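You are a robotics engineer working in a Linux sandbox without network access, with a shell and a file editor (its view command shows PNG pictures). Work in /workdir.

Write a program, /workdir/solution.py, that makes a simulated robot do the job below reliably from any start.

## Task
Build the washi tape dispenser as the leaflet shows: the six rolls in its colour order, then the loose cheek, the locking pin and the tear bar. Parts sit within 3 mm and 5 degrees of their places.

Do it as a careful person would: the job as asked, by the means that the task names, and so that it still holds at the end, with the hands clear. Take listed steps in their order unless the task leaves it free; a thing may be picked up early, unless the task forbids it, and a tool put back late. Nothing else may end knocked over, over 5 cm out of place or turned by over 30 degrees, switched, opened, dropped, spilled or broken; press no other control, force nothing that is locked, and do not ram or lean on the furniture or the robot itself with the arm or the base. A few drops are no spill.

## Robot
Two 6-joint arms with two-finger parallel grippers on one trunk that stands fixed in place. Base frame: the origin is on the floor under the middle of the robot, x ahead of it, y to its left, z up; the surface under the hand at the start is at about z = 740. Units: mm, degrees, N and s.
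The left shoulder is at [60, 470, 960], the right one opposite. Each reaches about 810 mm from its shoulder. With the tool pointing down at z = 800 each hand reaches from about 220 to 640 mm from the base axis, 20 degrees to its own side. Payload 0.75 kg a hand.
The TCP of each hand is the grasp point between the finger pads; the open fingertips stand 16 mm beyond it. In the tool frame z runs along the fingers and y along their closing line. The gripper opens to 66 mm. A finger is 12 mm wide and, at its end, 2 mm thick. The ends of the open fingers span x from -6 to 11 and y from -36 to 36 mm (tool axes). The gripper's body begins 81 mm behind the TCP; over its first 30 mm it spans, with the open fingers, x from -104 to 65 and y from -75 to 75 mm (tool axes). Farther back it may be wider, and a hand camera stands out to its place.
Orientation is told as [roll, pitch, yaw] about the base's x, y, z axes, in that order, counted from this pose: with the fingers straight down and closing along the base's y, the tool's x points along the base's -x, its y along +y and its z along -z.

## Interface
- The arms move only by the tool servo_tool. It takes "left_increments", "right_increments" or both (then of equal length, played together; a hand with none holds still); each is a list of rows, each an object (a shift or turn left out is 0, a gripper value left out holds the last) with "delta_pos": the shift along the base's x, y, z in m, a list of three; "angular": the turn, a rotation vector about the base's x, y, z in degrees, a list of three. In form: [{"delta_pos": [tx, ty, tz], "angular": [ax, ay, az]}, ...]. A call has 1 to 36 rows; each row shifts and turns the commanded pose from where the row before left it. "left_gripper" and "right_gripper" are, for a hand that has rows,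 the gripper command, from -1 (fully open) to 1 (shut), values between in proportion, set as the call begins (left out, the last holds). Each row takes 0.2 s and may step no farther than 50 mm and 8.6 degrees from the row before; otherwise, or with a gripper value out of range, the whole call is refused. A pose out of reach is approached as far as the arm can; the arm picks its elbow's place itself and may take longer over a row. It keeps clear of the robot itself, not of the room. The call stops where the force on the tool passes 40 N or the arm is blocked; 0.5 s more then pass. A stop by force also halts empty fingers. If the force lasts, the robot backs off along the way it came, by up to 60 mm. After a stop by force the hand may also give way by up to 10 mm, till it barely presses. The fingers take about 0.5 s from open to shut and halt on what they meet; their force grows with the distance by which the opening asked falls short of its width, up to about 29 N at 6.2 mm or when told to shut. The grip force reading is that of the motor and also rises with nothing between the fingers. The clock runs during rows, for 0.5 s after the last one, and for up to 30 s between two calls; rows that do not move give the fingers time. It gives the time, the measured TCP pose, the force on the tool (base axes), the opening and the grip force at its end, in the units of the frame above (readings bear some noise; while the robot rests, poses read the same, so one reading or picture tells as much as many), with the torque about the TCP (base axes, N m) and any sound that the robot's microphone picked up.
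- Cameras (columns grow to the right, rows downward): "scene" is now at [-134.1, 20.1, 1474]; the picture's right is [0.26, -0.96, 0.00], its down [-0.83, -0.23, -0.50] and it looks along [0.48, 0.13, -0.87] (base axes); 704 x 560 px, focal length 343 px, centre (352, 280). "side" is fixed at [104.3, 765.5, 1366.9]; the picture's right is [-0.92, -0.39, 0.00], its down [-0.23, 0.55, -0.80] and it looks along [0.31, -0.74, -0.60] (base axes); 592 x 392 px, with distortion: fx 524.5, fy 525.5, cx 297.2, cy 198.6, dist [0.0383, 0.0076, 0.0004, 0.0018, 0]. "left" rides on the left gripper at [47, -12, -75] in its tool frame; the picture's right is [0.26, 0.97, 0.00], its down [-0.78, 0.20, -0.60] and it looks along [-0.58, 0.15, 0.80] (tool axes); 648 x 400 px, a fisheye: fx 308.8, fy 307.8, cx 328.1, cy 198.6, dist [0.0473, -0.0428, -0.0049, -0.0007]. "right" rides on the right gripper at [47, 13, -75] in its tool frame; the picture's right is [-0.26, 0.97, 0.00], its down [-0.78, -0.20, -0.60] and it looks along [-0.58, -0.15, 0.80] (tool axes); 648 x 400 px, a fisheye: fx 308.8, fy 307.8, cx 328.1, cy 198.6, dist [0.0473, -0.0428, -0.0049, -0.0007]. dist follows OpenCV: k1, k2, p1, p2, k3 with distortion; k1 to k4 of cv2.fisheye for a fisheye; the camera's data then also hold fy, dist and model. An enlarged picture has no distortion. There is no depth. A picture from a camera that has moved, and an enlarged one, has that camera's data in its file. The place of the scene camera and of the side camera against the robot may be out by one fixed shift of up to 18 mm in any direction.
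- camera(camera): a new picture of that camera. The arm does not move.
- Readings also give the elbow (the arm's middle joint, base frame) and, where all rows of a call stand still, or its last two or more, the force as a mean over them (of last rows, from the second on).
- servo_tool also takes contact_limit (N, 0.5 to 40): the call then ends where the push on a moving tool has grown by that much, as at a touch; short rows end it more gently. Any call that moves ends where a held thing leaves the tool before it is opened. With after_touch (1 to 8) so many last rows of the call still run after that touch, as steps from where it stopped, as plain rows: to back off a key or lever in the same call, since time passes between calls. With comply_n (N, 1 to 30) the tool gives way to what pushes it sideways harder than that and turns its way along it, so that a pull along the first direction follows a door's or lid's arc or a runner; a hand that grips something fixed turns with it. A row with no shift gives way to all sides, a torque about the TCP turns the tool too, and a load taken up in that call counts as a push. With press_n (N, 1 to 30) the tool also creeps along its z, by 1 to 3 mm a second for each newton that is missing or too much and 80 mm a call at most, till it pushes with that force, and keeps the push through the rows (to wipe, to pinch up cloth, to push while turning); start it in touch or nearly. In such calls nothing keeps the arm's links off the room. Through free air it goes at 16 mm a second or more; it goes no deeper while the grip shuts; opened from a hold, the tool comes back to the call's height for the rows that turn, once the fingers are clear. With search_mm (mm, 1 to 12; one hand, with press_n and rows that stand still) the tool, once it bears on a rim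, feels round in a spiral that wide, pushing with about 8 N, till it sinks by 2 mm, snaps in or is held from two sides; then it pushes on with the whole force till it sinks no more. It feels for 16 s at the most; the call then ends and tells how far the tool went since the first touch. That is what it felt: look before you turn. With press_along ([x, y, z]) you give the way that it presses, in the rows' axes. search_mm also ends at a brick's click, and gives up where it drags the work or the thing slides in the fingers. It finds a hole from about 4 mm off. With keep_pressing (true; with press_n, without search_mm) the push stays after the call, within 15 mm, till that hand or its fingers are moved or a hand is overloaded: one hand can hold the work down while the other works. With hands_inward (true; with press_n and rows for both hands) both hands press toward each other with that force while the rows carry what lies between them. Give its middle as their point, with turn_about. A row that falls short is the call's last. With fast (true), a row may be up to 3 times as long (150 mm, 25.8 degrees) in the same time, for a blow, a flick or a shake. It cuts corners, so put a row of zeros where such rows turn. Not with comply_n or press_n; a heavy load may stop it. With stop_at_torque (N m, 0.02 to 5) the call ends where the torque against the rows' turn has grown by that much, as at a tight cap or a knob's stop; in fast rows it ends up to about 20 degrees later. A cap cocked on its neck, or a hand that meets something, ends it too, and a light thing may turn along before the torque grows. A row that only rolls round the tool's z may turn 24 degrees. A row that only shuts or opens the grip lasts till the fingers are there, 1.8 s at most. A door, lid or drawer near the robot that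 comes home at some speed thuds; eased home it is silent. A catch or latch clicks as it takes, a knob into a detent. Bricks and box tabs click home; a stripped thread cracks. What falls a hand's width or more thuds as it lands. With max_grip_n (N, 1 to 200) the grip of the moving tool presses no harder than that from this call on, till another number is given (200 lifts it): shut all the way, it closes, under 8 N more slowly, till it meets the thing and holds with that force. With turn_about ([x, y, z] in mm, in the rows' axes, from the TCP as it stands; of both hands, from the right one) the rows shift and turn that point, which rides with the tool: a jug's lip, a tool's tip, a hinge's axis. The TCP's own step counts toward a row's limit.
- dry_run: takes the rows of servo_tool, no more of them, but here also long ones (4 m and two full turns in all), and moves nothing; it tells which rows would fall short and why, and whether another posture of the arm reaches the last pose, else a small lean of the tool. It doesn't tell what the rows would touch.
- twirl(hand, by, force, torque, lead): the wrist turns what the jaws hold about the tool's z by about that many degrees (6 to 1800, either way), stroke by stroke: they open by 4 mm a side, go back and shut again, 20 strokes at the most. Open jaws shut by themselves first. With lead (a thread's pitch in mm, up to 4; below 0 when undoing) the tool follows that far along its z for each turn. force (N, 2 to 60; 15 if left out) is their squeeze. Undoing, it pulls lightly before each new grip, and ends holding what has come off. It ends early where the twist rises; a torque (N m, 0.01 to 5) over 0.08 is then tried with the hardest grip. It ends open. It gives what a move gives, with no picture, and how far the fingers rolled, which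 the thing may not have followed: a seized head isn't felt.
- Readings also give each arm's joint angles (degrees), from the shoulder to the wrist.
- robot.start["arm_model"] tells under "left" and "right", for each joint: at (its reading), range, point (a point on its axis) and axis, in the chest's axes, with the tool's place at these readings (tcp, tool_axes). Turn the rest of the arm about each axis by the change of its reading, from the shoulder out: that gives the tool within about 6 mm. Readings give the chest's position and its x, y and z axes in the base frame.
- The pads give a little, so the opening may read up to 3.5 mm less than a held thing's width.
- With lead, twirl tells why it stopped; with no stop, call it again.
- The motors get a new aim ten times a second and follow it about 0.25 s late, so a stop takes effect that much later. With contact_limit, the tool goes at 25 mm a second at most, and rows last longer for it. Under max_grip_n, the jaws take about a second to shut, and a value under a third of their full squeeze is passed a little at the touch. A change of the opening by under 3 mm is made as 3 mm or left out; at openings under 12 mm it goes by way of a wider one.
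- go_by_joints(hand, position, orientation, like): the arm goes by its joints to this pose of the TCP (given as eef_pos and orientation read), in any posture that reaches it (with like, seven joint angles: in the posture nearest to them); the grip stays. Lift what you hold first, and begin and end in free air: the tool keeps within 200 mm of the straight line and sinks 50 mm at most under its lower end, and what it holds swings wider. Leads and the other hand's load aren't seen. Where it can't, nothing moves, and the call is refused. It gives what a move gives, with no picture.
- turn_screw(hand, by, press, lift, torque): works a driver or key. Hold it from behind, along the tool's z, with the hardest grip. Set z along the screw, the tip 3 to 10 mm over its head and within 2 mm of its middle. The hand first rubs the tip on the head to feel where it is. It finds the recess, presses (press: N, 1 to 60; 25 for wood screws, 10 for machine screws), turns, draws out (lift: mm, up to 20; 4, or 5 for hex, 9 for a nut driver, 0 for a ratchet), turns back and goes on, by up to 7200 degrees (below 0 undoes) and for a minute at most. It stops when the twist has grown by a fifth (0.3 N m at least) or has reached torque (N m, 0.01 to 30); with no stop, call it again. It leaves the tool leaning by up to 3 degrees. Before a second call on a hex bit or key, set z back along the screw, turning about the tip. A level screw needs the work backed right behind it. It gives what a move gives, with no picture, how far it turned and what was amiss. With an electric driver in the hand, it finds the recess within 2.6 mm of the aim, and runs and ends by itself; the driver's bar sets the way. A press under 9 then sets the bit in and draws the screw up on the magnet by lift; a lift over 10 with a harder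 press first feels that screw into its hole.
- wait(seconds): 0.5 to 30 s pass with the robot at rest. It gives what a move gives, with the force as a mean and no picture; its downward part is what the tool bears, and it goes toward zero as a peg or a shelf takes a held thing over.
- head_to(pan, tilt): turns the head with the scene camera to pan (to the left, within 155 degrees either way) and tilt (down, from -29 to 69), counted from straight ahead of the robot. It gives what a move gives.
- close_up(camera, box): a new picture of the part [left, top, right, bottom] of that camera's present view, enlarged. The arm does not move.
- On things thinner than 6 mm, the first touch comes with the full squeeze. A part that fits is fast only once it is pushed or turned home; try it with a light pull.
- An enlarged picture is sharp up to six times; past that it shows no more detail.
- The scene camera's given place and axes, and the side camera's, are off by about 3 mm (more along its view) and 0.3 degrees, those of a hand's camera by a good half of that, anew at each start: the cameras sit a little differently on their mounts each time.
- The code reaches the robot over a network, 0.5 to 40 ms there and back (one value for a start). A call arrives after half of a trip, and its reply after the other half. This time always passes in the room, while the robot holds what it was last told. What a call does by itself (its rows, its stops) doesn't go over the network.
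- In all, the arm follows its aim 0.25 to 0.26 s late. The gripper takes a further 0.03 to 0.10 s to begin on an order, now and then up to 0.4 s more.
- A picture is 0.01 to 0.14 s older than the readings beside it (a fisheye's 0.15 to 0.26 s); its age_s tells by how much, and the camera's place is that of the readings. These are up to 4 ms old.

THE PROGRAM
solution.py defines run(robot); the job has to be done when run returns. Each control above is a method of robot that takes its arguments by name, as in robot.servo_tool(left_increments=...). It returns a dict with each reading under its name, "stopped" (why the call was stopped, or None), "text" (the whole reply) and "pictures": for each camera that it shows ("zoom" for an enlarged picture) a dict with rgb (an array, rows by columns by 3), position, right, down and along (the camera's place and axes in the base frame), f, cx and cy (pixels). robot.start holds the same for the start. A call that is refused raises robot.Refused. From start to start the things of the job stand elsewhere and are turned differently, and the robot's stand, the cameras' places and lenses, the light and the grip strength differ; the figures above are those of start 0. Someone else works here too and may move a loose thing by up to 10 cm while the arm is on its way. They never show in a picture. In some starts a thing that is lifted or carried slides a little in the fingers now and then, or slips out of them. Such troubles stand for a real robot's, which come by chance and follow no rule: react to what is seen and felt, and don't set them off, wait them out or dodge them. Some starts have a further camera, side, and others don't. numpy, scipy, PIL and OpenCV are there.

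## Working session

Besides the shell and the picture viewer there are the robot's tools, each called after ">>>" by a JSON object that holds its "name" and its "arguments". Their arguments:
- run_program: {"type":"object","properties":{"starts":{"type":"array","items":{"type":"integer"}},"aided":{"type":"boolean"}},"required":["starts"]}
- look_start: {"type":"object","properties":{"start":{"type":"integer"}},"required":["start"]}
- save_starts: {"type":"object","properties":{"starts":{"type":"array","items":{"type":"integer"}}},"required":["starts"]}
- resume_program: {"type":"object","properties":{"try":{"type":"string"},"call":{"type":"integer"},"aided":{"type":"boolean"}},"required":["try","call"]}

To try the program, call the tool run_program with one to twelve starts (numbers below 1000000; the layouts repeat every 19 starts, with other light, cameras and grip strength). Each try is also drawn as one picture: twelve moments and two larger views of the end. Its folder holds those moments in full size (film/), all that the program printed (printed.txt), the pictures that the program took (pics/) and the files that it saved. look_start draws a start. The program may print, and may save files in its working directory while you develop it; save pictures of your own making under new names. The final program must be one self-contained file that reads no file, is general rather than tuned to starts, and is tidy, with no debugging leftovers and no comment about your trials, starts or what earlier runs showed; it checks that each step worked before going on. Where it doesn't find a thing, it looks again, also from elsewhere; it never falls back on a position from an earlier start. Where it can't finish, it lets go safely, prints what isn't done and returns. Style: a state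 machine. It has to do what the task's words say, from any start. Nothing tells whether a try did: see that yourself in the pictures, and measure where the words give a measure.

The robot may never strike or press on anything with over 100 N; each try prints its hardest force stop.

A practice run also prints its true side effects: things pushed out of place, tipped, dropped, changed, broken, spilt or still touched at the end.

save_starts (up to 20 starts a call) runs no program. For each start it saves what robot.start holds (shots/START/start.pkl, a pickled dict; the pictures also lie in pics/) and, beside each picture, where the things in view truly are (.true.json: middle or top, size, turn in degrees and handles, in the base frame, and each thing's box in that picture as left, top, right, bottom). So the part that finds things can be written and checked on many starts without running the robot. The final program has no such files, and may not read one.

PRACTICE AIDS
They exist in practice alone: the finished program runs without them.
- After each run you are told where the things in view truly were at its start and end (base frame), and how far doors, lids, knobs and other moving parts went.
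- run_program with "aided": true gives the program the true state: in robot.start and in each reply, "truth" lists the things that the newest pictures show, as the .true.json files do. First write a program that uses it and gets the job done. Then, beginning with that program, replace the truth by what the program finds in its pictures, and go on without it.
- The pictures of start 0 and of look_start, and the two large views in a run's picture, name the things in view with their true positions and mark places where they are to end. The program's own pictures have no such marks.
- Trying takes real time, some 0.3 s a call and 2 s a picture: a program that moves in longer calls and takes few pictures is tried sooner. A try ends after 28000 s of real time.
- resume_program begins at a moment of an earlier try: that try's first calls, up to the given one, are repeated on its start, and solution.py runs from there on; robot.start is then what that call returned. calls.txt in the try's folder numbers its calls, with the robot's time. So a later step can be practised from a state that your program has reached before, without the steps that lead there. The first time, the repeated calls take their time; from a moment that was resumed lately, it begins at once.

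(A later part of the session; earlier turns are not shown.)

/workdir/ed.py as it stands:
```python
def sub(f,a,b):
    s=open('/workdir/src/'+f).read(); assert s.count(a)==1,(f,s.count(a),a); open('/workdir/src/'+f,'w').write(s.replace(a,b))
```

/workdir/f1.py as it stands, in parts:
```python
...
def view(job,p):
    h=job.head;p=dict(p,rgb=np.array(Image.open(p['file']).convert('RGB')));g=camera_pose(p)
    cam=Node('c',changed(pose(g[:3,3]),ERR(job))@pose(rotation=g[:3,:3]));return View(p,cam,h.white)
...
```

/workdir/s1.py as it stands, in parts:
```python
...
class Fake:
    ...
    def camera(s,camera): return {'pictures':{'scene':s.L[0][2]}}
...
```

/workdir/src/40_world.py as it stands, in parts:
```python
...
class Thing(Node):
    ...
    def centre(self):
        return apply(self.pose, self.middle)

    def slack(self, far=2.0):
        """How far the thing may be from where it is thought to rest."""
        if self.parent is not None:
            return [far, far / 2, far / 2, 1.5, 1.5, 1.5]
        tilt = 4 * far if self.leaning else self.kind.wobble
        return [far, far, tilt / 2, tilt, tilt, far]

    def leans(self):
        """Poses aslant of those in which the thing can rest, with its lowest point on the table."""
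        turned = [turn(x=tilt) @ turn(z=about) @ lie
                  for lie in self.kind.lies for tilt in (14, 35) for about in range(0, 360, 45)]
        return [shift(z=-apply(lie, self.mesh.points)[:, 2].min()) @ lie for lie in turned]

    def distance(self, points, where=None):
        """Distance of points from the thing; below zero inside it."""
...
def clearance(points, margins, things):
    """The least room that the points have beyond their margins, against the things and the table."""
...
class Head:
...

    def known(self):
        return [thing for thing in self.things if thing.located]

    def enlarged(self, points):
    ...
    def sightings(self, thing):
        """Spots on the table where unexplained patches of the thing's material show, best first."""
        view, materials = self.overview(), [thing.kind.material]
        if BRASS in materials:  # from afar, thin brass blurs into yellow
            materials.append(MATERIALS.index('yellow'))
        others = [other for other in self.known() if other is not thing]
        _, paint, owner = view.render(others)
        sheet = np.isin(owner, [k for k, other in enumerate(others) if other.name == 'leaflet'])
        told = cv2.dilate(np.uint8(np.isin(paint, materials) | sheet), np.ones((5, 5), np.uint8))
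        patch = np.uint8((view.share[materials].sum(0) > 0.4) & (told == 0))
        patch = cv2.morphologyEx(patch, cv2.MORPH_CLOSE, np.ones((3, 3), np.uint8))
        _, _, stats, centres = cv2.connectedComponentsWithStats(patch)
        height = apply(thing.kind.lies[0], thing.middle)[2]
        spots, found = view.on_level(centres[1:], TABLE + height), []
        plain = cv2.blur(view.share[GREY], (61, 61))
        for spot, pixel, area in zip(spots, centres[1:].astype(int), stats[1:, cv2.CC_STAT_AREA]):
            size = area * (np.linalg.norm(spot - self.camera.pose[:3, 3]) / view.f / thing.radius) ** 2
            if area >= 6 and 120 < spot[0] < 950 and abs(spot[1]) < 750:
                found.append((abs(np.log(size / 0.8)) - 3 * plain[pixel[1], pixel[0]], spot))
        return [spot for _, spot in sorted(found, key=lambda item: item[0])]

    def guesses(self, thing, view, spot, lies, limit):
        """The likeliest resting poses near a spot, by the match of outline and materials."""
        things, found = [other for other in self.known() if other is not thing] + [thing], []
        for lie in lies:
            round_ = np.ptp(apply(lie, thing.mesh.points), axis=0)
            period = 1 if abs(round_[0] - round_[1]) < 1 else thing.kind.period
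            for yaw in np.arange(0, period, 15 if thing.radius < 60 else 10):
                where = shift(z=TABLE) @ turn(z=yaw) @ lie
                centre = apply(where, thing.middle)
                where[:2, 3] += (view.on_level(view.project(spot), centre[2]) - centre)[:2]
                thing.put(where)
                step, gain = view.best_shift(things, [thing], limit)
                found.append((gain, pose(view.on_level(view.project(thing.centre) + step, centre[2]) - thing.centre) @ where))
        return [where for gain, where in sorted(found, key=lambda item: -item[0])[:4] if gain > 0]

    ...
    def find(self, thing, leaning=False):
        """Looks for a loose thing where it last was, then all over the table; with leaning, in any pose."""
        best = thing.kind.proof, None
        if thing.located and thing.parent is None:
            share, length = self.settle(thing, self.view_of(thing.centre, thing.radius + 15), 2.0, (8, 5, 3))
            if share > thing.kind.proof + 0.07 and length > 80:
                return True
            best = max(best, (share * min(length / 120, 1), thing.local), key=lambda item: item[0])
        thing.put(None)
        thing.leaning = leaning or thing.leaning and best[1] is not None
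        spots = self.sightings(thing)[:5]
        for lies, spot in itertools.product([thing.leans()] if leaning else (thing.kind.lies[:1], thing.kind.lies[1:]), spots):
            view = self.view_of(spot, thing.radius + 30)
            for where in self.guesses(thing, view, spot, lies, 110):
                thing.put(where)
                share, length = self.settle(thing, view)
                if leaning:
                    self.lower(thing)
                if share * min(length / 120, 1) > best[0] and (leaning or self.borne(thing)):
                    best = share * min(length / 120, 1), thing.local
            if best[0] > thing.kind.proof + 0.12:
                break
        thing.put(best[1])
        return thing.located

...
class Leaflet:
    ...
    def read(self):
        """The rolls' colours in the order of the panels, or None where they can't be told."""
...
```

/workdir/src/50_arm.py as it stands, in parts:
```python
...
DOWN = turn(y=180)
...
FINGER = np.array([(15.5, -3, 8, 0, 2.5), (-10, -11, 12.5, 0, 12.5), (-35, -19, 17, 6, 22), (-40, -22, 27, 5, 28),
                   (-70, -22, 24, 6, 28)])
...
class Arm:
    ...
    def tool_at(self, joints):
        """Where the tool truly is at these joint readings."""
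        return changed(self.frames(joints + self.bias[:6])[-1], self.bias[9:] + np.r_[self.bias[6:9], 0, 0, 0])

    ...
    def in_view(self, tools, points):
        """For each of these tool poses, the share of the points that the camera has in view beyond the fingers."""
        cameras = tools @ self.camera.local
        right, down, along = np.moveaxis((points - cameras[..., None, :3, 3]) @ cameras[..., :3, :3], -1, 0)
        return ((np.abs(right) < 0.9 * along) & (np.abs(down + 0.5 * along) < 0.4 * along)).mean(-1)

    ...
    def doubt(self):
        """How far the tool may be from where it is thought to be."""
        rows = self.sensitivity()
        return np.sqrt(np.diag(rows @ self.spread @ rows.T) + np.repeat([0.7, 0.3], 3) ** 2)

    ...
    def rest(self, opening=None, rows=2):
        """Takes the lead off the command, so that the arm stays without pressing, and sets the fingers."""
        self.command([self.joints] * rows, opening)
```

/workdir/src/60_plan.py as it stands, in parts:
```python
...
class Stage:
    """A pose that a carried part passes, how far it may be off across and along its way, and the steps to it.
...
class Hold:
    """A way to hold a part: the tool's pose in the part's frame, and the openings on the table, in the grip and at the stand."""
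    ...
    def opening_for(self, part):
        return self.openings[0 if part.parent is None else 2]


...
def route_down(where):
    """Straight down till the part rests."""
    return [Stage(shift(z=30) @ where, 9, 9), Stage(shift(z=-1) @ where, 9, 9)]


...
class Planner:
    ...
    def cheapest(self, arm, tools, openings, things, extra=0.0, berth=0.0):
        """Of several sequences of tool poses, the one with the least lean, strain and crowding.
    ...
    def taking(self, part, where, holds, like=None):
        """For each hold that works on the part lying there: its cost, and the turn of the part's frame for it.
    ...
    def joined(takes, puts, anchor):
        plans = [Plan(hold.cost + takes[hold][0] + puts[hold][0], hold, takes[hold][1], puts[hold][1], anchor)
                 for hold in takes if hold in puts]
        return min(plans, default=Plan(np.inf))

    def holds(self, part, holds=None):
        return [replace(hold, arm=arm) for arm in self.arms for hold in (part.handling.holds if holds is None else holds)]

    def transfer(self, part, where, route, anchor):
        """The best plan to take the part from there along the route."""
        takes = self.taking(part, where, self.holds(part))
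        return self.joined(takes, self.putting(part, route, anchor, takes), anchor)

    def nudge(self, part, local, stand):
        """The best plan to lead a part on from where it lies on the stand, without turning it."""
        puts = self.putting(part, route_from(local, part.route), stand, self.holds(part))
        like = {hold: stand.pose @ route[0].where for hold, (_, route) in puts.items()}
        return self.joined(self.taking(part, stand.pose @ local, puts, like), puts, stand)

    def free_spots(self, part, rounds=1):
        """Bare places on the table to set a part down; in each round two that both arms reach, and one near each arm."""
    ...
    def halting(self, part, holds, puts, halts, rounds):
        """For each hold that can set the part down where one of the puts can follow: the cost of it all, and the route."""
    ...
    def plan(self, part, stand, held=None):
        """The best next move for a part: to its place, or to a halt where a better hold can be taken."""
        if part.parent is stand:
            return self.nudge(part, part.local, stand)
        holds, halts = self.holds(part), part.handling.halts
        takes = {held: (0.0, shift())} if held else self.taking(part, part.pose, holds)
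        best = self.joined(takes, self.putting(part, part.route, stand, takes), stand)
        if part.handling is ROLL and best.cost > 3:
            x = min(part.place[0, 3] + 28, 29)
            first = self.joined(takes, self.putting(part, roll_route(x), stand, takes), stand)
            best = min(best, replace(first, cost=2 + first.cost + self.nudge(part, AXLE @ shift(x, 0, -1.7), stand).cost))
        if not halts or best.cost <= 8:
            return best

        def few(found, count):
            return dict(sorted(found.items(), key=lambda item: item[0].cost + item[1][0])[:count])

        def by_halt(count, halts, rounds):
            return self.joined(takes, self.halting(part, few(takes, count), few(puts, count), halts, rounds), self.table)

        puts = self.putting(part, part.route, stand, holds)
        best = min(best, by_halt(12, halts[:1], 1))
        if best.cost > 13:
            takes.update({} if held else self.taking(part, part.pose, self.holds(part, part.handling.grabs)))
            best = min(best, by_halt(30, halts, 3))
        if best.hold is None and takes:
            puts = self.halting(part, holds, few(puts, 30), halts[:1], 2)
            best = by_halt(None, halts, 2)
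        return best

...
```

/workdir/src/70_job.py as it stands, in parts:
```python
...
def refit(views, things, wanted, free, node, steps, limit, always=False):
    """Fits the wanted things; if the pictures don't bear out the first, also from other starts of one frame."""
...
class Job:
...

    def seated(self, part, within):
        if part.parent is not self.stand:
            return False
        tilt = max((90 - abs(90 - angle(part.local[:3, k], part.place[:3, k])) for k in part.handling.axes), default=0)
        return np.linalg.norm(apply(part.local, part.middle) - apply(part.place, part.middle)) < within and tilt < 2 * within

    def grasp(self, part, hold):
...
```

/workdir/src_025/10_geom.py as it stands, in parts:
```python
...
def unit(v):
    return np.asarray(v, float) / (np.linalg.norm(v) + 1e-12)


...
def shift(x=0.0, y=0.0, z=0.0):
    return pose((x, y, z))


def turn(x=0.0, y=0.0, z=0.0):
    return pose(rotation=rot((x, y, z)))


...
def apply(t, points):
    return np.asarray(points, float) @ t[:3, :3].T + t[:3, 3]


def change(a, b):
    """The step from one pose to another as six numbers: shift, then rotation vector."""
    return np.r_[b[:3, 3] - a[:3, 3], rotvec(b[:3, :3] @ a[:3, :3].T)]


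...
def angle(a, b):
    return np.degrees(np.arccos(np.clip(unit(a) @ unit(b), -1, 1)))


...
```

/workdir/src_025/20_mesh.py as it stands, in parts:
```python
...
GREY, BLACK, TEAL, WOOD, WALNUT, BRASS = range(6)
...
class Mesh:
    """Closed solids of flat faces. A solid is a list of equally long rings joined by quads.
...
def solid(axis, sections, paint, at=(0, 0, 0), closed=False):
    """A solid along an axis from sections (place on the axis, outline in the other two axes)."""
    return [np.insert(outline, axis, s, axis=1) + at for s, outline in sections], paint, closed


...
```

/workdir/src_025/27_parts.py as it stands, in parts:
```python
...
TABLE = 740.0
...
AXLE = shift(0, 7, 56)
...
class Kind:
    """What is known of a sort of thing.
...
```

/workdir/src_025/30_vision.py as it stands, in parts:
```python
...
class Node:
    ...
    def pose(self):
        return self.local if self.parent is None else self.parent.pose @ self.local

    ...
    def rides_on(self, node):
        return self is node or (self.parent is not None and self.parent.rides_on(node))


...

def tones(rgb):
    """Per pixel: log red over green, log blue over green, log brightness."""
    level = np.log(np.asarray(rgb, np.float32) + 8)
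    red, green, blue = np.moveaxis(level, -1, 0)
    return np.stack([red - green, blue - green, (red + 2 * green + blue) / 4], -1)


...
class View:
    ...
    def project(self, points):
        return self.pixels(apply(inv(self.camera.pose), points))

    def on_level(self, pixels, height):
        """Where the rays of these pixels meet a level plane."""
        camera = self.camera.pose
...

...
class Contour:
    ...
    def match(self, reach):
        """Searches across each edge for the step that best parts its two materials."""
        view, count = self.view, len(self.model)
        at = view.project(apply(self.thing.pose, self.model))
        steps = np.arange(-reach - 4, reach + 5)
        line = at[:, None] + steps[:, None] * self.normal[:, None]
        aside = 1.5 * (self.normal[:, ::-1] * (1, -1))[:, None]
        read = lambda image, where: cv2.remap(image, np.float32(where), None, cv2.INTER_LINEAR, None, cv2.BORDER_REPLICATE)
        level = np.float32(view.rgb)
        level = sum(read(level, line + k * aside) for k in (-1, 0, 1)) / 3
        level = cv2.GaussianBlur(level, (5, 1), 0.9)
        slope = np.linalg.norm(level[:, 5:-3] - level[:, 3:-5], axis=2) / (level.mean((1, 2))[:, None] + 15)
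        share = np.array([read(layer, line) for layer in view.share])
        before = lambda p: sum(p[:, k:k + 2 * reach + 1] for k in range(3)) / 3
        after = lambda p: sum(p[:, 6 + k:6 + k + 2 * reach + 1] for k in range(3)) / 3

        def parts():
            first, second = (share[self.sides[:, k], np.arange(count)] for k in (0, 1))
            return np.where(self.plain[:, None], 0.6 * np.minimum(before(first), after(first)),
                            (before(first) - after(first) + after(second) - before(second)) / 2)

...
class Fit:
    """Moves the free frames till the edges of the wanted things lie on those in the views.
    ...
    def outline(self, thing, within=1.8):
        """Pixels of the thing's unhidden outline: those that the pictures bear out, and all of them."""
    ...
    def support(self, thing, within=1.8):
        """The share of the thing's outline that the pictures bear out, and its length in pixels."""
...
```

```bash
cd /workdir && python3 - <<'E'
import cv2,numpy as np
a=[cv2.imread(f) for f in ['runs/027_start117/o061_right.jpg','runs/027_start117/o063_all.jpg','runs/027_start120/o047_left.jpg','runs/027_start120/o049_all.jpg']]
a=[cv2.resize(i,(600,int(600*i.shape[0]/i.shape[1]))) for i in a]
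h=max(i.shape[0] for i in a);a=[cv2.copyMakeBorder(i,0,h-i.shape[0],0,0,0) for i in a]
cv2.imwrite('pics/b.png',np.vstack([np.hstack(a[:2]),np.hstack(a[2:])]))
E
sed -n 200,225p runs/027_start117/dev.txt | sed -E 's/ +/ /g' | cut -c1-200; echo; sed -n 163,185p runs/027_start120/dev.txt | sed -E 's/ +/ /g' | cut -c1-200
```

```text
 738.8 TROUBLE Trouble('the fingers have not got the pin')
 738.8 == recover pin call 477
 745.9 feel True 5 [-0.3 0.1 1.2 0.1 0. -0.1] F [-1.0, 0.0, -2.7]
 758.1 travel right 46 miss [ 2.1 4.7 -0.6 0.8 0.5 -0. ] lead [ 2.5 -0.7 -11.4 -0.3 -0.6 -0.2]
 758.1 == choose pin call 486
 758.1 inspect 62 blue roll [ 0.4 -0. -0. ] yellow roll [-0.3 0. 0. ] cheek [-0.4 0. 0. ]
 758.1 found 63 [-0. 0. -5.6 -0.2 -0.4 0. ] missing []
 758.1 == prepare pin call 493
 758.1 plan right 16.2 table [ 499.8 -283. 742. ] lean 6 4 cpu 15.5
 758.1 == pick pin call 493
 786.9 travel right 45 miss [-1.2 -2.6 1.4 0.4 -0.6 -0.1] lead [ 3.5 1.3 -12.5 -0.6 -0.1 -0.1]
 786.9 look 64 c496 | pin 0.86/375 || grip tool [-1.3 -0.1 0.7 -0.1 -1. -0.3] w 18.2
 789.5 look 65 c498 | pin 0.94/553 || grip tool [ 0.7 -0.4 -0.2 0.1 -0. -0. ] w 18.2
 796.1 feel True 5 [-0.5 -0.4 0.2 -0.3 -0.1 -0. ] F [-4.0, -4.3, 2.0]
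 805.7 feel True 7 [-0.4 -0.3 -1.3 -0. 0.2 0.2] F [2.6, 2.7, -3.2]
 805.7 == carry pin call 511
 810.1 travel right 17 miss [-0.5 2. 2.4 -0. 0.3 -0.1] lead [ 6. 1.2 -12. -0.4 -0.4 0. ]
 810.1 == insert pin call 512
 817.0 feel True 6 [ 0.8 0.4 1.3 0.1 -0.3 0. ] F [0.1, 0.0, 1.5]
 817.0 == release pin call 518
 823.0 feel True 4 [ 0.8 0.6 0.8 -0.1 -0.1 0. ] F [-0.3, 0.9, -3.6]
 831.5 travel right 31 miss [ 4.5 3.5 -1.2 -0.2 0.2 -0.1] lead [ 2.6 -2.2 -12.5 -0.2 -0.4 -0. ]
 831.5 == choose pin call 525
 831.5 inspect 66 blue roll [ 0.4 -0. -0. ] yellow roll [-0.2 -0. 0. ] cheek [-0.4 0. 0. ]
 831.5 == prepare pin call 532
 831.5 plan right 6.8 stand [55.2 7. 14. ] lean 39 48 cpu 0.1

 600.1 TROUBLE Trouble('the fingers have not got the pin')
 600.1 == recover pin call 397
 608.2 feel True 6 [-1. 1. -0.8 0.1 0. 0. ] F [-1.4, 0.2, -2.0]
 620.5 travel left 46 miss [ 2.5 -4.8 -1. -0.5 0.6 0. ] lead [ 1.9 -0.8 -12.4 -0. -0.5 0.2]
 620.5 == choose pin call 407
 620.5 inspect 48 blue roll [0.6 0. 0. ] yellow roll [-0. 0. 0.] cheek [-0.5 0. 0. ]
 620.5 found 49 [-0. -0. -4.6 0.2 0.3 -0. ] missing []
 620.5 == prepare pin call 415
 620.5 plan left 16.9 table [320. 26. 742.] lean 7 4 cpu 16.3
 620.5 == pick pin call 415
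 649.3 travel left 40 miss [-3.3 2.1 -0.2 -0.8 -0.6 -0.3] lead [ 4.4 -2.6 -12.3 0.6 0. 0.4]
 649.3 look 50 c418 | pin 0.85/288 || grip tool [-3.5 -3.7 0. 0.6 0.5 0.2] w 17.7
 653.2 look 51 c421 | pin 0.97/498 || grip tool [-0.7 0.2 -0.3 -0. -0.3 0. ] w 17.7
 659.8 feel True 5 [-0.4 0.2 -0.5 -0.2 0. -0.2] F [-4.0, 2.9, 0.8]
 671.5 feel True 9 [ 0.1 1.2 -0.4 0.3 0.2 0.2] F [2.8, -1.6, -2.7]
 671.5 == carry pin call 436
 677.6 travel left 24 miss [ 1.6 2. -0.9 0. -0.4 -0. ] lead [ 5.4 -5.9 -11.1 0.5 0.2 0.1]
 677.6 == insert pin call 437
 684.4 feel True 6 [-0.1 0.5 0.8 0. -0. -0.2] F [-3.9, 6.4, 1.9]
 684.4 == release pin call 443
 689.0 feel True 3 [ 0.1 -0. 1. -0.1 -0. 0.1] F [5.1, -8.1, -2.0]
 702.5 travel left 53 miss [ 1.7 -5.4 -0.3 0.3 1.1 0.4] lead [ 3.5 -1. -11.4 0.1 -0.5 0. ]
 702.5 == choose pin call 450
```

View /workdir/pics/b.png

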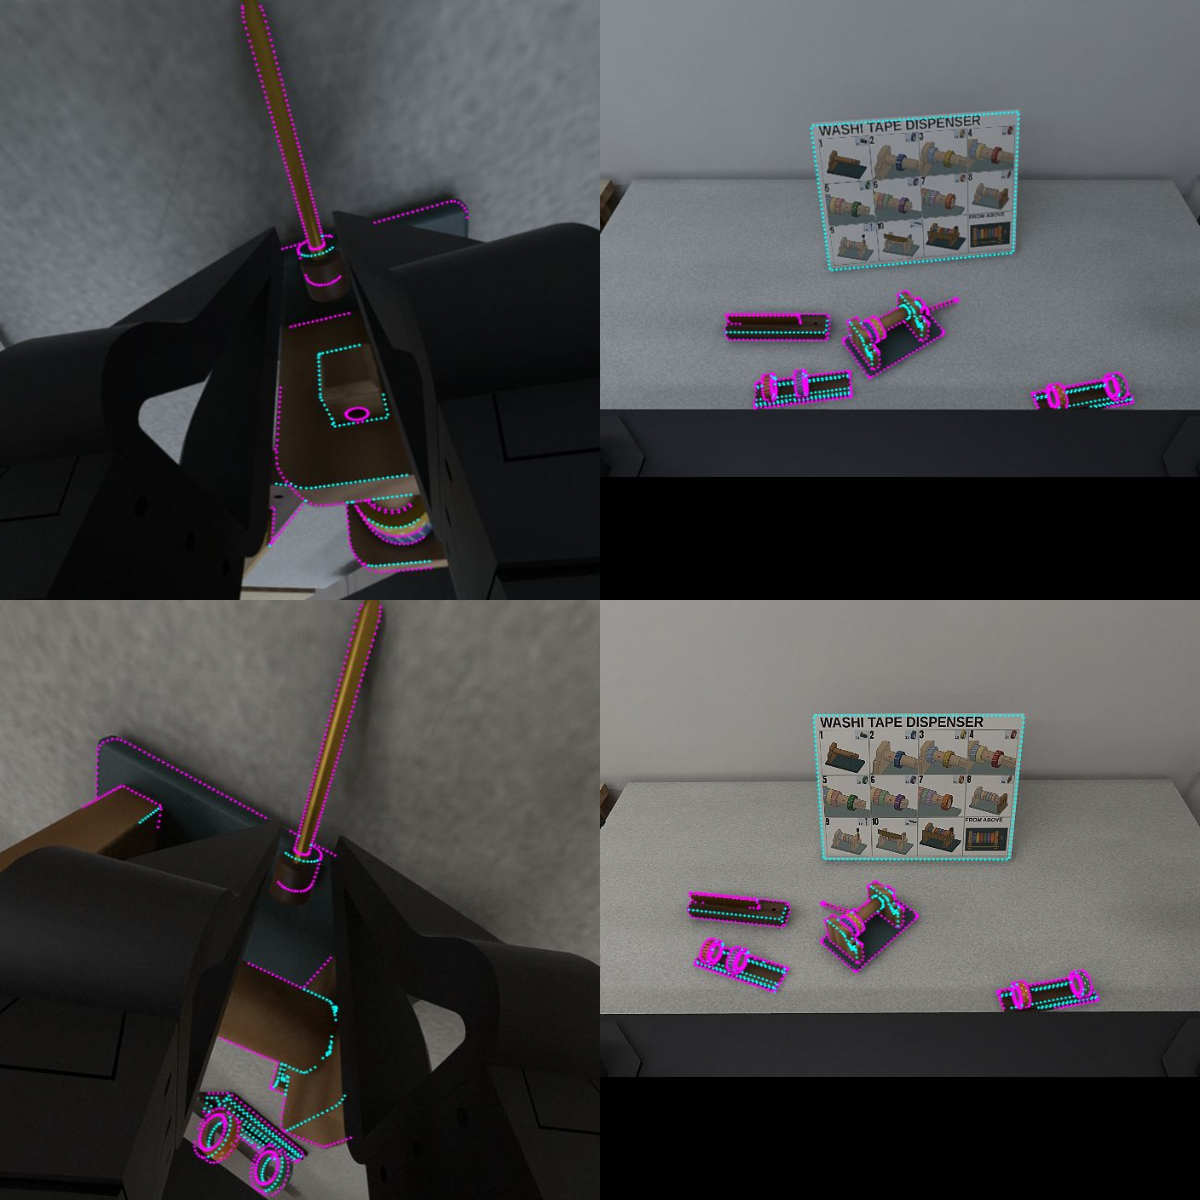

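```bash
cd /workdir && awk 'length>120{print FILENAME":"FNR": "$0}' src/[1-7]*.py; cat ed.py; python3 -m pyflakes --version; cat p1_now.txt
```

```text
src/27_parts.py:69:     return Kind(Mesh(solid(1, [(-2, outline), (2, outline)], BRASS), graze=0.2, tips=lambda x, y, z: (abs(x) > 68) & (z > 31)),
src/30_vision.py:192:         read = lambda image, where: cv2.remap(image, np.float32(where), None, cv2.INTER_LINEAR, None, cv2.BORDER_REPLICATE)
src/40_world.py:38:             across = np.hypot(*np.maximum(q[:, 1:] + rounding, 0).T) + np.minimum(q[:, 1:].max(1) + rounding, 0) - rounding
src/40_world.py:147:                 found.append((gain, pose(view.on_level(view.project(thing.centre) + step, centre[2]) - thing.centre) @ where))
src/40_world.py:159:         return points[:, 2].min() < TABLE + 2.5 or any(not other.located or other.distance(points).min() < 3 for other in holders)
src/40_world.py:163:         ray, others = unit(thing.centre - self.camera.pose[:3, 3]), [other for other in self.known() if other is not thing]
src/40_world.py:179:         for lies, spot in itertools.product([thing.leans()] if leaning else (thing.kind.lies[:1], thing.kind.lies[1:]), spots):
src/40_world.py:236:             seen = cv2.remap(shade, np.float32(view.project(points)), None, cv2.INTER_LINEAR, None, cv2.BORDER_CONSTANT, -0.4)
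src/50_arm.py:13:     return Mesh(solid(2, [(z, np.array([(a, c), (b, c), (b, d), (a, d)]) * (1, side)) for z, a, b, c, d in FINGER], BLACK))
src/50_arm.py:89:         lift = np.arctan2(np.hypot(x, y), z) - np.arctan2(self.FOREARM * np.sin(elbow), upper + self.FOREARM * np.cos(elbow))
src/50_arm.py:91:         forearm = np.moveaxis(np.array([[cw * cp, sw * cp, -sp], [-sw, cw, 0 * cw], [cw * sp, sw * sp, cp]]), (0, 1), (-2, -1))
src/50_arm.py:186:         self.spread = self.spread * np.outer(fade, fade) + np.diag((1 - fade ** 2) * np.r_[np.zeros(9), self.REMAINDER ** 2])
src/50_arm.py:199:             play = self.PLAY + self.SLUGGISH * np.minimum(step, 1) + (0, 0.47 * np.sin(np.radians(joints[1])), 0, 0, 0, 0)
src/60_plan.py:18:     """A way to hold a part: the tool's pose in the part's frame, and the openings on the table, in the grip and at the stand."""
src/60_plan.py:52:     return [Hold(cost + extra, pose(point) @ turn(**{axis: lean}) @ turn(z=yaw) @ DOWN @ shift(-1.5, 0, depth - 15.5), openings)
src/60_plan.py:100:     stages = [Stage(AXLE @ shift(88, 0, 46)), Stage(AXLE @ shift(84), 2.0, stride=12), Stage(AXLE @ shift(47), 1.5, stride=8)]
src/60_plan.py:108: CHEEK_ROUTE = [Stage(AXLE @ shift(100, 0, 30)), Stage(AXLE @ shift(83, 0, 0.7), 1.2), Stage(AXLE @ shift(68, 0, 0.3), 1.8),
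src/60_plan.py:201:             cost, k = self.cheapest(hold.arm, (where @ turns @ hold.grasp)[:, None] @ backs, [hold.opening_for(part)] * 3, things)
src/60_plan.py:214:             seen = hold.arm.in_view(tools, apply(anchor.pose, anchor.cloud[::7])).min(1) if anchor is not self.table else 1
src/60_plan.py:229:         return [replace(hold, arm=arm) for arm in self.arms for hold in (part.handling.holds if holds is None else holds)]
src/60_plan.py:243:         """Bare places on the table to set a part down; in each round two that both arms reach, and one near each arm."""
src/60_plan.py:258:         """For each hold that can set the part down where one of the puts can follow: the cost of it all, and the route."""
src/60_plan.py:260:         for halt, spot, yaw in itertools.product(halts, self.free_spots(part, rounds), range(0, int(part.kind.period), 30)):
src/60_plan.py:279:             best = min(best, replace(first, cost=2 + first.cost + self.nudge(part, AXLE @ shift(x, 0, -1.7), stand).cost))
src/60_plan.py:287:             return self.joined(takes, self.halting(part, few(takes, count), few(puts, count), halts, rounds), self.table)
src/60_plan.py:304:         routes = [route_down(spot @ turn(z=yaw) @ hanging) for spot in self.free_spots(part) for yaw in range(0, 360, 45)]
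src/60_plan.py:349:                 least = min(least, clearance(apply(arm.tool_at(joints) @ arm.grip.local @ arm.held.local, arm.held.cloud), 0.0, things))
src/70_job.py:58:         free = {arm.tool: 1.5 * arm.doubt(), **{thing: thing.slack(0.5 if thing.kind.material == TEAL else 1.5) for thing in near}}
src/70_job.py:74:         """The part is taken to lie about as it was last measured, unless a slip explains the pictures clearly better."""
src/70_job.py:99:         rolls = [np.r_[0, 0, 0, arm.tool.pose[:3, 2] * a] for a in ((0, -4, 4, -8, 8) if doubt[3:].max() > 1.5 else (0,))]
src/70_job.py:103:         surprise = lambda mm, degrees: np.linalg.norm(change(before, arm.tool.local) / (doubt + np.repeat([mm, degrees], 3)))
src/70_job.py:104:         found = agreed > total / 2 - 40 and sum(fit.outline(thing)[0] for thing in near) > 150 and surprise(3.0, 1.2) < 5
src/70_job.py:175:         self.done = {part for part in self.order if self.seated(part, 4.0 if self.tries[part] > 3 else 2.7 if part in self.done else 2.3)}
src/70_job.py:356:             share, length = Fit(views, self.head.known(), [part], {part: part.slack(3)}, (10, 6, 4, 3)).support(part, 2.4)
src/70_job.py:365:         return np.linalg.norm(apply(part.local, part.middle) - apply(part.place, part.middle)) < within and tilt < 2 * within
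def sub(f,a,b):
    s=open('/workdir/src/'+f).read(); assert s.count(a)==1,(f,s.count(a),a); open('/workdir/src/'+f,'w').write(s.replace(a,b))
 0  383  -12   162 | r1.1 l0.9 l0.8 r0.6 l0.6 r0.6 r0.3 l0.4 l0.0 519 537 534 583 8s
 1  354  107   -93 | l2.3 l1.0 l1.3 r2.4 l1.0 l1.1 r1.1 l0.4 l0.0 540 470 572 607 11s
python3.13: No module named pyflakes
```

```bash
cd /workdir && cp -r src src_027 && python3 - <<'E'
from ed import sub
sub('27_parts.py','''    return Kind(Mesh(solid(1, [(-2, outline), (2, outline)], BRASS), graze=0.2, tips=lambda x, y, z: (abs(x) > 68) & (z > 31)),
                [((0, 0, 19), (69, 2, 13), 0), ((0, 0, 3), (45, 2, 3), 0)], BRASS,
''','''    mesh = Mesh(solid(1, [(-2, outline), (2, outline)], BRASS), graze=0.2,
                tips=lambda x, y, z: (abs(x) > 68) & (z > 31))
    return Kind(mesh, [((0, 0, 19), (69, 2, 13), 0), ((0, 0, 3), (45, 2, 3), 0)], BRASS,
''')
# vision
sub('30_vision.py','''def tones(rgb):''','''def sample(image, pixels, outside=None):
    """The image between its pixels; beyond its rim the given value, or else the rim's."""
    border = cv2.BORDER_REPLICATE if outside is None else cv2.BORDER_CONSTANT
    return cv2.remap(image, np.float32(pixels), None, cv2.INTER_LINEAR, None, border, outside or 0)


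def tones(rgb):''')
sub('30_vision.py','''        read = lambda image, where: cv2.remap(image, np.float32(where), None, cv2.INTER_LINEAR, None, cv2.BORDER_REPLICATE)
''','')
sub('30_vision.py','sum(read(level, line','sum(sample(level, line')
sub('30_vision.py','[read(layer, line)','[sample(layer, line)')
sub('40_world.py','''cv2.remap(shade, np.float32(view.project(points)), None, cv2.INTER_LINEAR, None, cv2.BORDER_CONSTANT, -0.4)''','''sample(shade, view.project(points), -0.4)''')
sub('40_world.py','''            across = np.hypot(*np.maximum(q[:, 1:] + rounding, 0).T) + np.minimum(q[:, 1:].max(1) + rounding, 0) - rounding
''','''            core = q[:, 1:] + rounding
            across = np.hypot(*np.maximum(core, 0).T) + np.minimum(core.max(1), 0) - rounding
''')
sub('40_world.py','''                found.append((gain, pose(view.on_level(view.project(thing.centre) + step, centre[2]) - thing.centre) @ where))
''','''                moved = view.on_level(view.project(thing.centre) + step, centre[2]) - thing.centre
                found.append((gain, pose(moved) @ where))
''')
sub('40_world.py','''        return points[:, 2].min() < TABLE + 2.5 or any(not other.located or other.distance(points).min() < 3 for other in holders)
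''','''        return (points[:, 2].min() < TABLE + 2.5
                or any(not other.located or other.distance(points).min() < 3 for other in holders))
''')
sub('40_world.py','''        ray, others = unit(thing.centre - self.camera.pose[:3, 3]), [other for other in self.known() if other is not thing]
''','''        ray, others = unit(thing.centre - self.camera.pose[:3, 3]), self.known(but=thing)
''')
sub('40_world.py','''    def known(self):
        return [thing for thing in self.things if thing.located]
''','''    def known(self, but=None):
        return [thing for thing in self.things if thing.located and thing is not but]
''')
sub('40_world.py','''        others = [other for other in self.known() if other is not thing]
''','''        others = self.known(but=thing)
''')
sub('40_world.py','''[other for other in self.known() if other is not thing] + [thing], []''','''self.known(but=thing) + [thing], []''')
sub('40_world.py','''        spots = self.sightings(thing)[:5]
        for lies, spot in itertools.product([thing.leans()] if leaning else (thing.kind.lies[:1], thing.kind.lies[1:]), spots):
''','''        rounds = [thing.leans()] if leaning else [thing.kind.lies[:1], thing.kind.lies[1:]]
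        for lies, spot in itertools.product(rounds, self.sightings(thing)[:5]):
''')
# arm
sub('50_arm.py','''    return Mesh(solid(2, [(z, np.array([(a, c), (b, c), (b, d), (a, d)]) * (1, side)) for z, a, b, c, d in FINGER], BLACK))
''','''    sections = [(z, np.array([(a, c), (b, c), (b, d), (a, d)]) * (1, side)) for z, a, b, c, d in FINGER]
    return Mesh(solid(2, sections, BLACK))
''')
sub('50_arm.py','''        lift = np.arctan2(np.hypot(x, y), z) - np.arctan2(self.FOREARM * np.sin(elbow), upper + self.FOREARM * np.cos(elbow))
''','''        inner = np.arctan2(self.FOREARM * np.sin(elbow), upper + self.FOREARM * np.cos(elbow))
        lift = np.arctan2(np.hypot(x, y), z) - inner
''')
sub('50_arm.py','''        forearm = np.moveaxis(np.array([[cw * cp, sw * cp, -sp], [-sw, cw, 0 * cw], [cw * sp, sw * sp, cp]]), (0, 1), (-2, -1))
        m = np.moveaxis(forearm @ axes, (-2, -1), (0, 1))
''','''        forearm = np.array([[cw * cp, sw * cp, -sp], [-sw, cw, 0 * cw], [cw * sp, sw * sp, cp]])
        m = np.einsum('ij...,...jk->ik...', forearm, axes)
''')
sub('50_arm.py','''        self.spread = self.spread * np.outer(fade, fade) + np.diag((1 - fade ** 2) * np.r_[np.zeros(9), self.REMAINDER ** 2])
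''','''        self.spread = self.spread * np.outer(fade, fade) + np.diag(1 - fade ** 2) * self.UNKNOWN
''')
sub('50_arm.py','''            play = self.PLAY + self.SLUGGISH * np.minimum(step, 1) + (0, 0.47 * np.sin(np.radians(joints[1])), 0, 0, 0, 0)
''','''            play = self.PLAY + self.SLUGGISH * np.minimum(step, 1)
            play[1] += 0.47 * np.sin(np.radians(joints[1]))
''')
# plan
sub('60_plan.py','''    """A way to hold a part: the tool's pose in the part's frame, and the openings on the table, in the grip and at the stand."""
''','''    """A way to hold a part.

    grasp: the tool's pose in the part's frame. openings: on the table, in the grip and at the stand.
    """
''')
sub('60_plan.py','''    return [Hold(cost + extra, pose(point) @ turn(**{axis: lean}) @ turn(z=yaw) @ DOWN @ shift(-1.5, 0, depth - 15.5), openings)
''','''    tool = DOWN @ shift(-1.5, 0, depth - 15.5)
    return [Hold(cost + extra, pose(point) @ turn(**{axis: lean}) @ turn(z=yaw) @ tool, openings)
''')
sub('60_plan.py','''    stages = [Stage(AXLE @ shift(88, 0, 46)), Stage(AXLE @ shift(84), 2.0, stride=12), Stage(AXLE @ shift(47), 1.5, stride=8)]
''','''    stages = [Stage(AXLE @ shift(88, 0, 46)), Stage(AXLE @ shift(84), 2.0, stride=12),
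              Stage(AXLE @ shift(47), 1.5, stride=8)]
''')
sub('60_plan.py','''CHEEK_ROUTE = [Stage(AXLE @ shift(100, 0, 30)), Stage(AXLE @ shift(83, 0, 0.7), 1.2), Stage(AXLE @ shift(68, 0, 0.3), 1.8),
               Stage(AXLE @ shift(50, 0, 0.3), 1.8), Stage(AXLE @ shift(42, 0, 0.3), 2.2, 1.8)]
''','''CHEEK_ROUTE = [Stage(AXLE @ shift(100, 0, 30)), Stage(AXLE @ shift(83, 0, 0.7), 1.2),
               Stage(AXLE @ shift(68, 0, 0.3), 1.8), Stage(AXLE @ shift(50, 0, 0.3), 1.8),
               Stage(AXLE @ shift(42, 0, 0.3), 2.2, 1.8)]
''')
sub('60_plan.py','''            cost, k = self.cheapest(hold.arm, (where @ turns @ hold.grasp)[:, None] @ backs, [hold.opening_for(part)] * 3, things)
''','''            tools = (where @ turns @ hold.grasp)[:, None] @ backs
            cost, k = self.cheapest(hold.arm, tools, [hold.opening_for(part)] * 3, things)
''')
sub('60_plan.py','''            seen = hold.arm.in_view(tools, apply(anchor.pose, anchor.cloud[::7])).min(1) if anchor is not self.table else 1
''','''            seen = 1 if anchor is self.table else hold.arm.in_view(tools, apply(anchor.pose, anchor.cloud[::7])).min(1)
''')
sub('60_plan.py','''    def holds(self, part, holds=None):
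        return [replace(hold, arm=arm) for arm in self.arms for hold in (part.handling.holds if holds is None else holds)]
''','''    def either_arm(self, holds):
        return [replace(hold, arm=arm) for arm in self.arms for hold in holds]
''')
sub('60_plan.py','self.taking(part, where, self.holds(part))','self.taking(part, where, self.either_arm(part.handling.holds))')
sub('60_plan.py','stand, self.holds(part))','stand, self.either_arm(part.handling.holds))')
sub('60_plan.py','holds, halts = self.holds(part), part','holds, halts = self.either_arm(part.handling.holds), part')
sub('60_plan.py','self.holds(part, part.handling.grabs)','self.either_arm(part.handling.grabs)')
sub('60_plan.py','''"""Bare places on the table to set a part down; in each round two that both arms reach, and one near each arm."""''','''"""Bare places to set a part down; in each round two that both arms reach, and one near each arm."""''')
sub('60_plan.py','''"""For each hold that can set the part down where one of the puts can follow: the cost of it all, and the route."""
        out = {}
        for halt, spot, yaw in itertools.product(halts, self.free_spots(part, rounds), range(0, int(part.kind.period), 30)):
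''','''"""For each hold that can set the part down where one of the puts can follow: the whole cost and the route."""
        out, yaws = {}, range(0, int(part.kind.period), 30)
        for halt, spot, yaw in itertools.product(halts, self.free_spots(part, rounds), yaws):
''')
sub('60_plan.py','''            best = min(best, replace(first, cost=2 + first.cost + self.nudge(part, AXLE @ shift(x, 0, -1.7), stand).cost))
''','''            second = self.nudge(part, AXLE @ shift(x, 0, -1.7), stand)
            best = min(best, replace(first, cost=2 + first.cost + second.cost))
''')
sub('60_plan.py','''            return self.joined(takes, self.halting(part, few(takes, count), few(puts, count), halts, rounds), self.table)
''','''            downs = self.halting(part, few(takes, count), few(puts, count), halts, rounds)
            return self.joined(takes, downs, self.table)
''')
sub('60_plan.py','''        routes = [route_down(spot @ turn(z=yaw) @ hanging) for spot in self.free_spots(part) for yaw in range(0, 360, 45)]
''','''        routes = [route_down(spot @ turn(z=yaw) @ hanging)
                  for spot in self.free_spots(part) for yaw in range(0, 360, 45)]
''')
sub('60_plan.py','''                least = min(least, clearance(apply(arm.tool_at(joints) @ arm.grip.local @ arm.held.local, arm.held.cloud), 0.0, things))
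''','''                carried = apply(arm.tool_at(joints) @ arm.grip.local @ arm.held.local, arm.held.cloud)
                least = min(least, clearance(carried, 0.0, things))
''')
# job
sub('70_job.py','''        free = {arm.tool: 1.5 * arm.doubt(), **{thing: thing.slack(0.5 if thing.kind.material == TEAL else 1.5) for thing in near}}
''','''        free = {arm.tool: 1.5 * arm.doubt()}
        free.update({thing: thing.slack(0.5 if thing.kind.material == TEAL else 1.5) for thing in near})
''')
sub('70_job.py','''"""The part is taken to lie about as it was last measured, unless a slip explains the pictures clearly better."""''','''"""The part is taken to lie about as last measured, unless a slip explains the pictures clearly better."""''')
sub('70_job.py','''        rolls = [np.r_[0, 0, 0, arm.tool.pose[:3, 2] * a] for a in ((0, -4, 4, -8, 8) if doubt[3:].max() > 1.5 else (0,))]
        limit = 25 + 5 * doubt[:3].max() + 12 * doubt[3:].max()
        fit = refit(views, things, near, free, arm.tool, rolls, limit, doubt[:3].max() > 2.5)
        agreed, total = np.sum([fit.outline(thing) for thing in near if thing.rides_on(target)], axis=0)
        surprise = lambda mm, degrees: np.linalg.norm(change(before, arm.tool.local) / (doubt + np.repeat([mm, degrees], 3)))
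        found = agreed > total / 2 - 40 and sum(fit.outline(thing)[0] for thing in near) > 150 and surprise(3.0, 1.2) < 5
''','''        twists = (0, -4, 4, -8, 8) if doubt[3:].max() > 1.5 else (0,)
        steps = [np.r_[0, 0, 0, arm.tool.pose[:3, 2] * twist] for twist in twists]
        limit = 25 + 5 * doubt[:3].max() + 12 * doubt[3:].max()
        fit = refit(views, things, near, free, arm.tool, steps, limit, doubt[:3].max() > 2.5)

        def surprise(mm, degrees):
            return np.linalg.norm(change(before, arm.tool.local) / (doubt + np.repeat([mm, degrees], 3)))

        agreed, total = np.sum([fit.outline(thing) for thing in near if thing.rides_on(target)], axis=0)
        all_agreed = sum(fit.outline(thing)[0] for thing in near)
        found = agreed > total / 2 - 40 and all_agreed > 150 and surprise(3.0, 1.2) < 5
''')
sub('70_job.py','''        self.done = {part for part in self.order if self.seated(part, 4.0 if self.tries[part] > 3 else 2.7 if part in self.done else 2.3)}
''','''        self.done = {part for part in self.order if self.seated(part, self.leeway(part))}
''')
sub('70_job.py','''    def seated(self, part, within):
        if part.parent is not self.stand:
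            return False
        tilt = max((90 - abs(90 - angle(part.local[:3, k], part.place[:3, k])) for k in part.handling.axes), default=0)
        return np.linalg.norm(apply(part.local, part.middle) - apply(part.place, part.middle)) < within and tilt < 2 * within
''','''    def leeway(self, part):
        """How far a part may be off before it is set again. One that won't go closer doesn't hold up the rest."""
        return 4.0 if self.tries[part] > 3 else 2.7 if part in self.done else 2.3

    def seated(self, part, within):
        if part.parent is not self.stand:
            return False
        off = np.linalg.norm(apply(part.local, part.middle) - apply(part.place, part.middle))
        tilt = max((90 - abs(90 - angle(part.local[:3, k], part.place[:3, k])) for k in part.handling.axes), default=0)
        return off < within and tilt < 2 * within
''')
sub('70_job.py','''            share, length = Fit(views, self.head.known(), [part], {part: part.slack(3)}, (10, 6, 4, 3)).support(part, 2.4)
''','''            fit = Fit(views, self.head.known(), [part], {part: part.slack(3)}, (10, 6, 4, 3))
            share, length = fit.support(part, 2.4)
''')
E
awk 'length>120{print FILENAME":"FNR": "$0}' src/[1-7]*.py; grep -n "lambda" src/[1-7]*.py | grep " = lambda"; grep -n "\.holds(" *.py | grep -v solution; cat p1_now.txt
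```

```text
src/30_vision.py:142:        small = lambda layer: cv2.resize(layer, paint.shape[::-1], interpolation=cv2.INTER_AREA)
src/30_vision.py:171:            look = lambda image, step: image[tuple(np.round(at[keep] + step * normal[keep]).astype(int).T[::-1])]
src/30_vision.py:203:        before = lambda p: sum(p[:, k:k + 2 * reach + 1] for k in range(3)) / 3
src/30_vision.py:204:        after = lambda p: sum(p[:, 6 + k:6 + k + 2 * reach + 1] for k in range(3)) / 3
src/60_plan.py:131:    to_go = lambda start: gap(start, route[-1].where)[0]
src/60_plan.py:367:        away = lambda joints: np.linalg.norm(ends[:, :3, 3] - arm.tool_at(joints)[:3, 3], axis=1)
src/70_job.py:286:        held = lambda: replace(self.plan.hold, grasp=inv(part.pose) @ arm.tool.pose)
p2.py:12:    for h in P.holds(c):
p4.py:12:    T,P,S,p=setup(st,'cheek');H=P.holds(p);puts=P.putting(p,p.route,S,H)
p4.py:15:        p.put(shift(*xy,740)@turn(z=yaw)@p.kind.lies[k]);a=P.taking(p,p.pose,H);b=P.taking(p,p.pose,P.holds(p,p.handling.grabs))
 0  383  -12   162 | r1.1 l0.9 l0.8 r0.6 l0.6 r0.6 r0.3 l0.4 l0.0 519 537 534 583 8s
 1  354  107   -93 | l2.3 l1.0 l1.3 r2.4 l1.0 l1.1 r1.1 l0.4 l0.0 540 470 572 607 11s
 2  496   44   -81 | r5.3 l7.6l2.4 l8.2l2.8 r2.2 l7.7r2.5 r1.8 r3.8 l6.9 l0.2 686 616 626 630 16s
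 3  387  -21   -48 | r1.3 r1.3 lT8.1r0.7 r0.9 r4.3 r1.3 r1.5 r6.6 l0.2 676 625 551 518 21s
```

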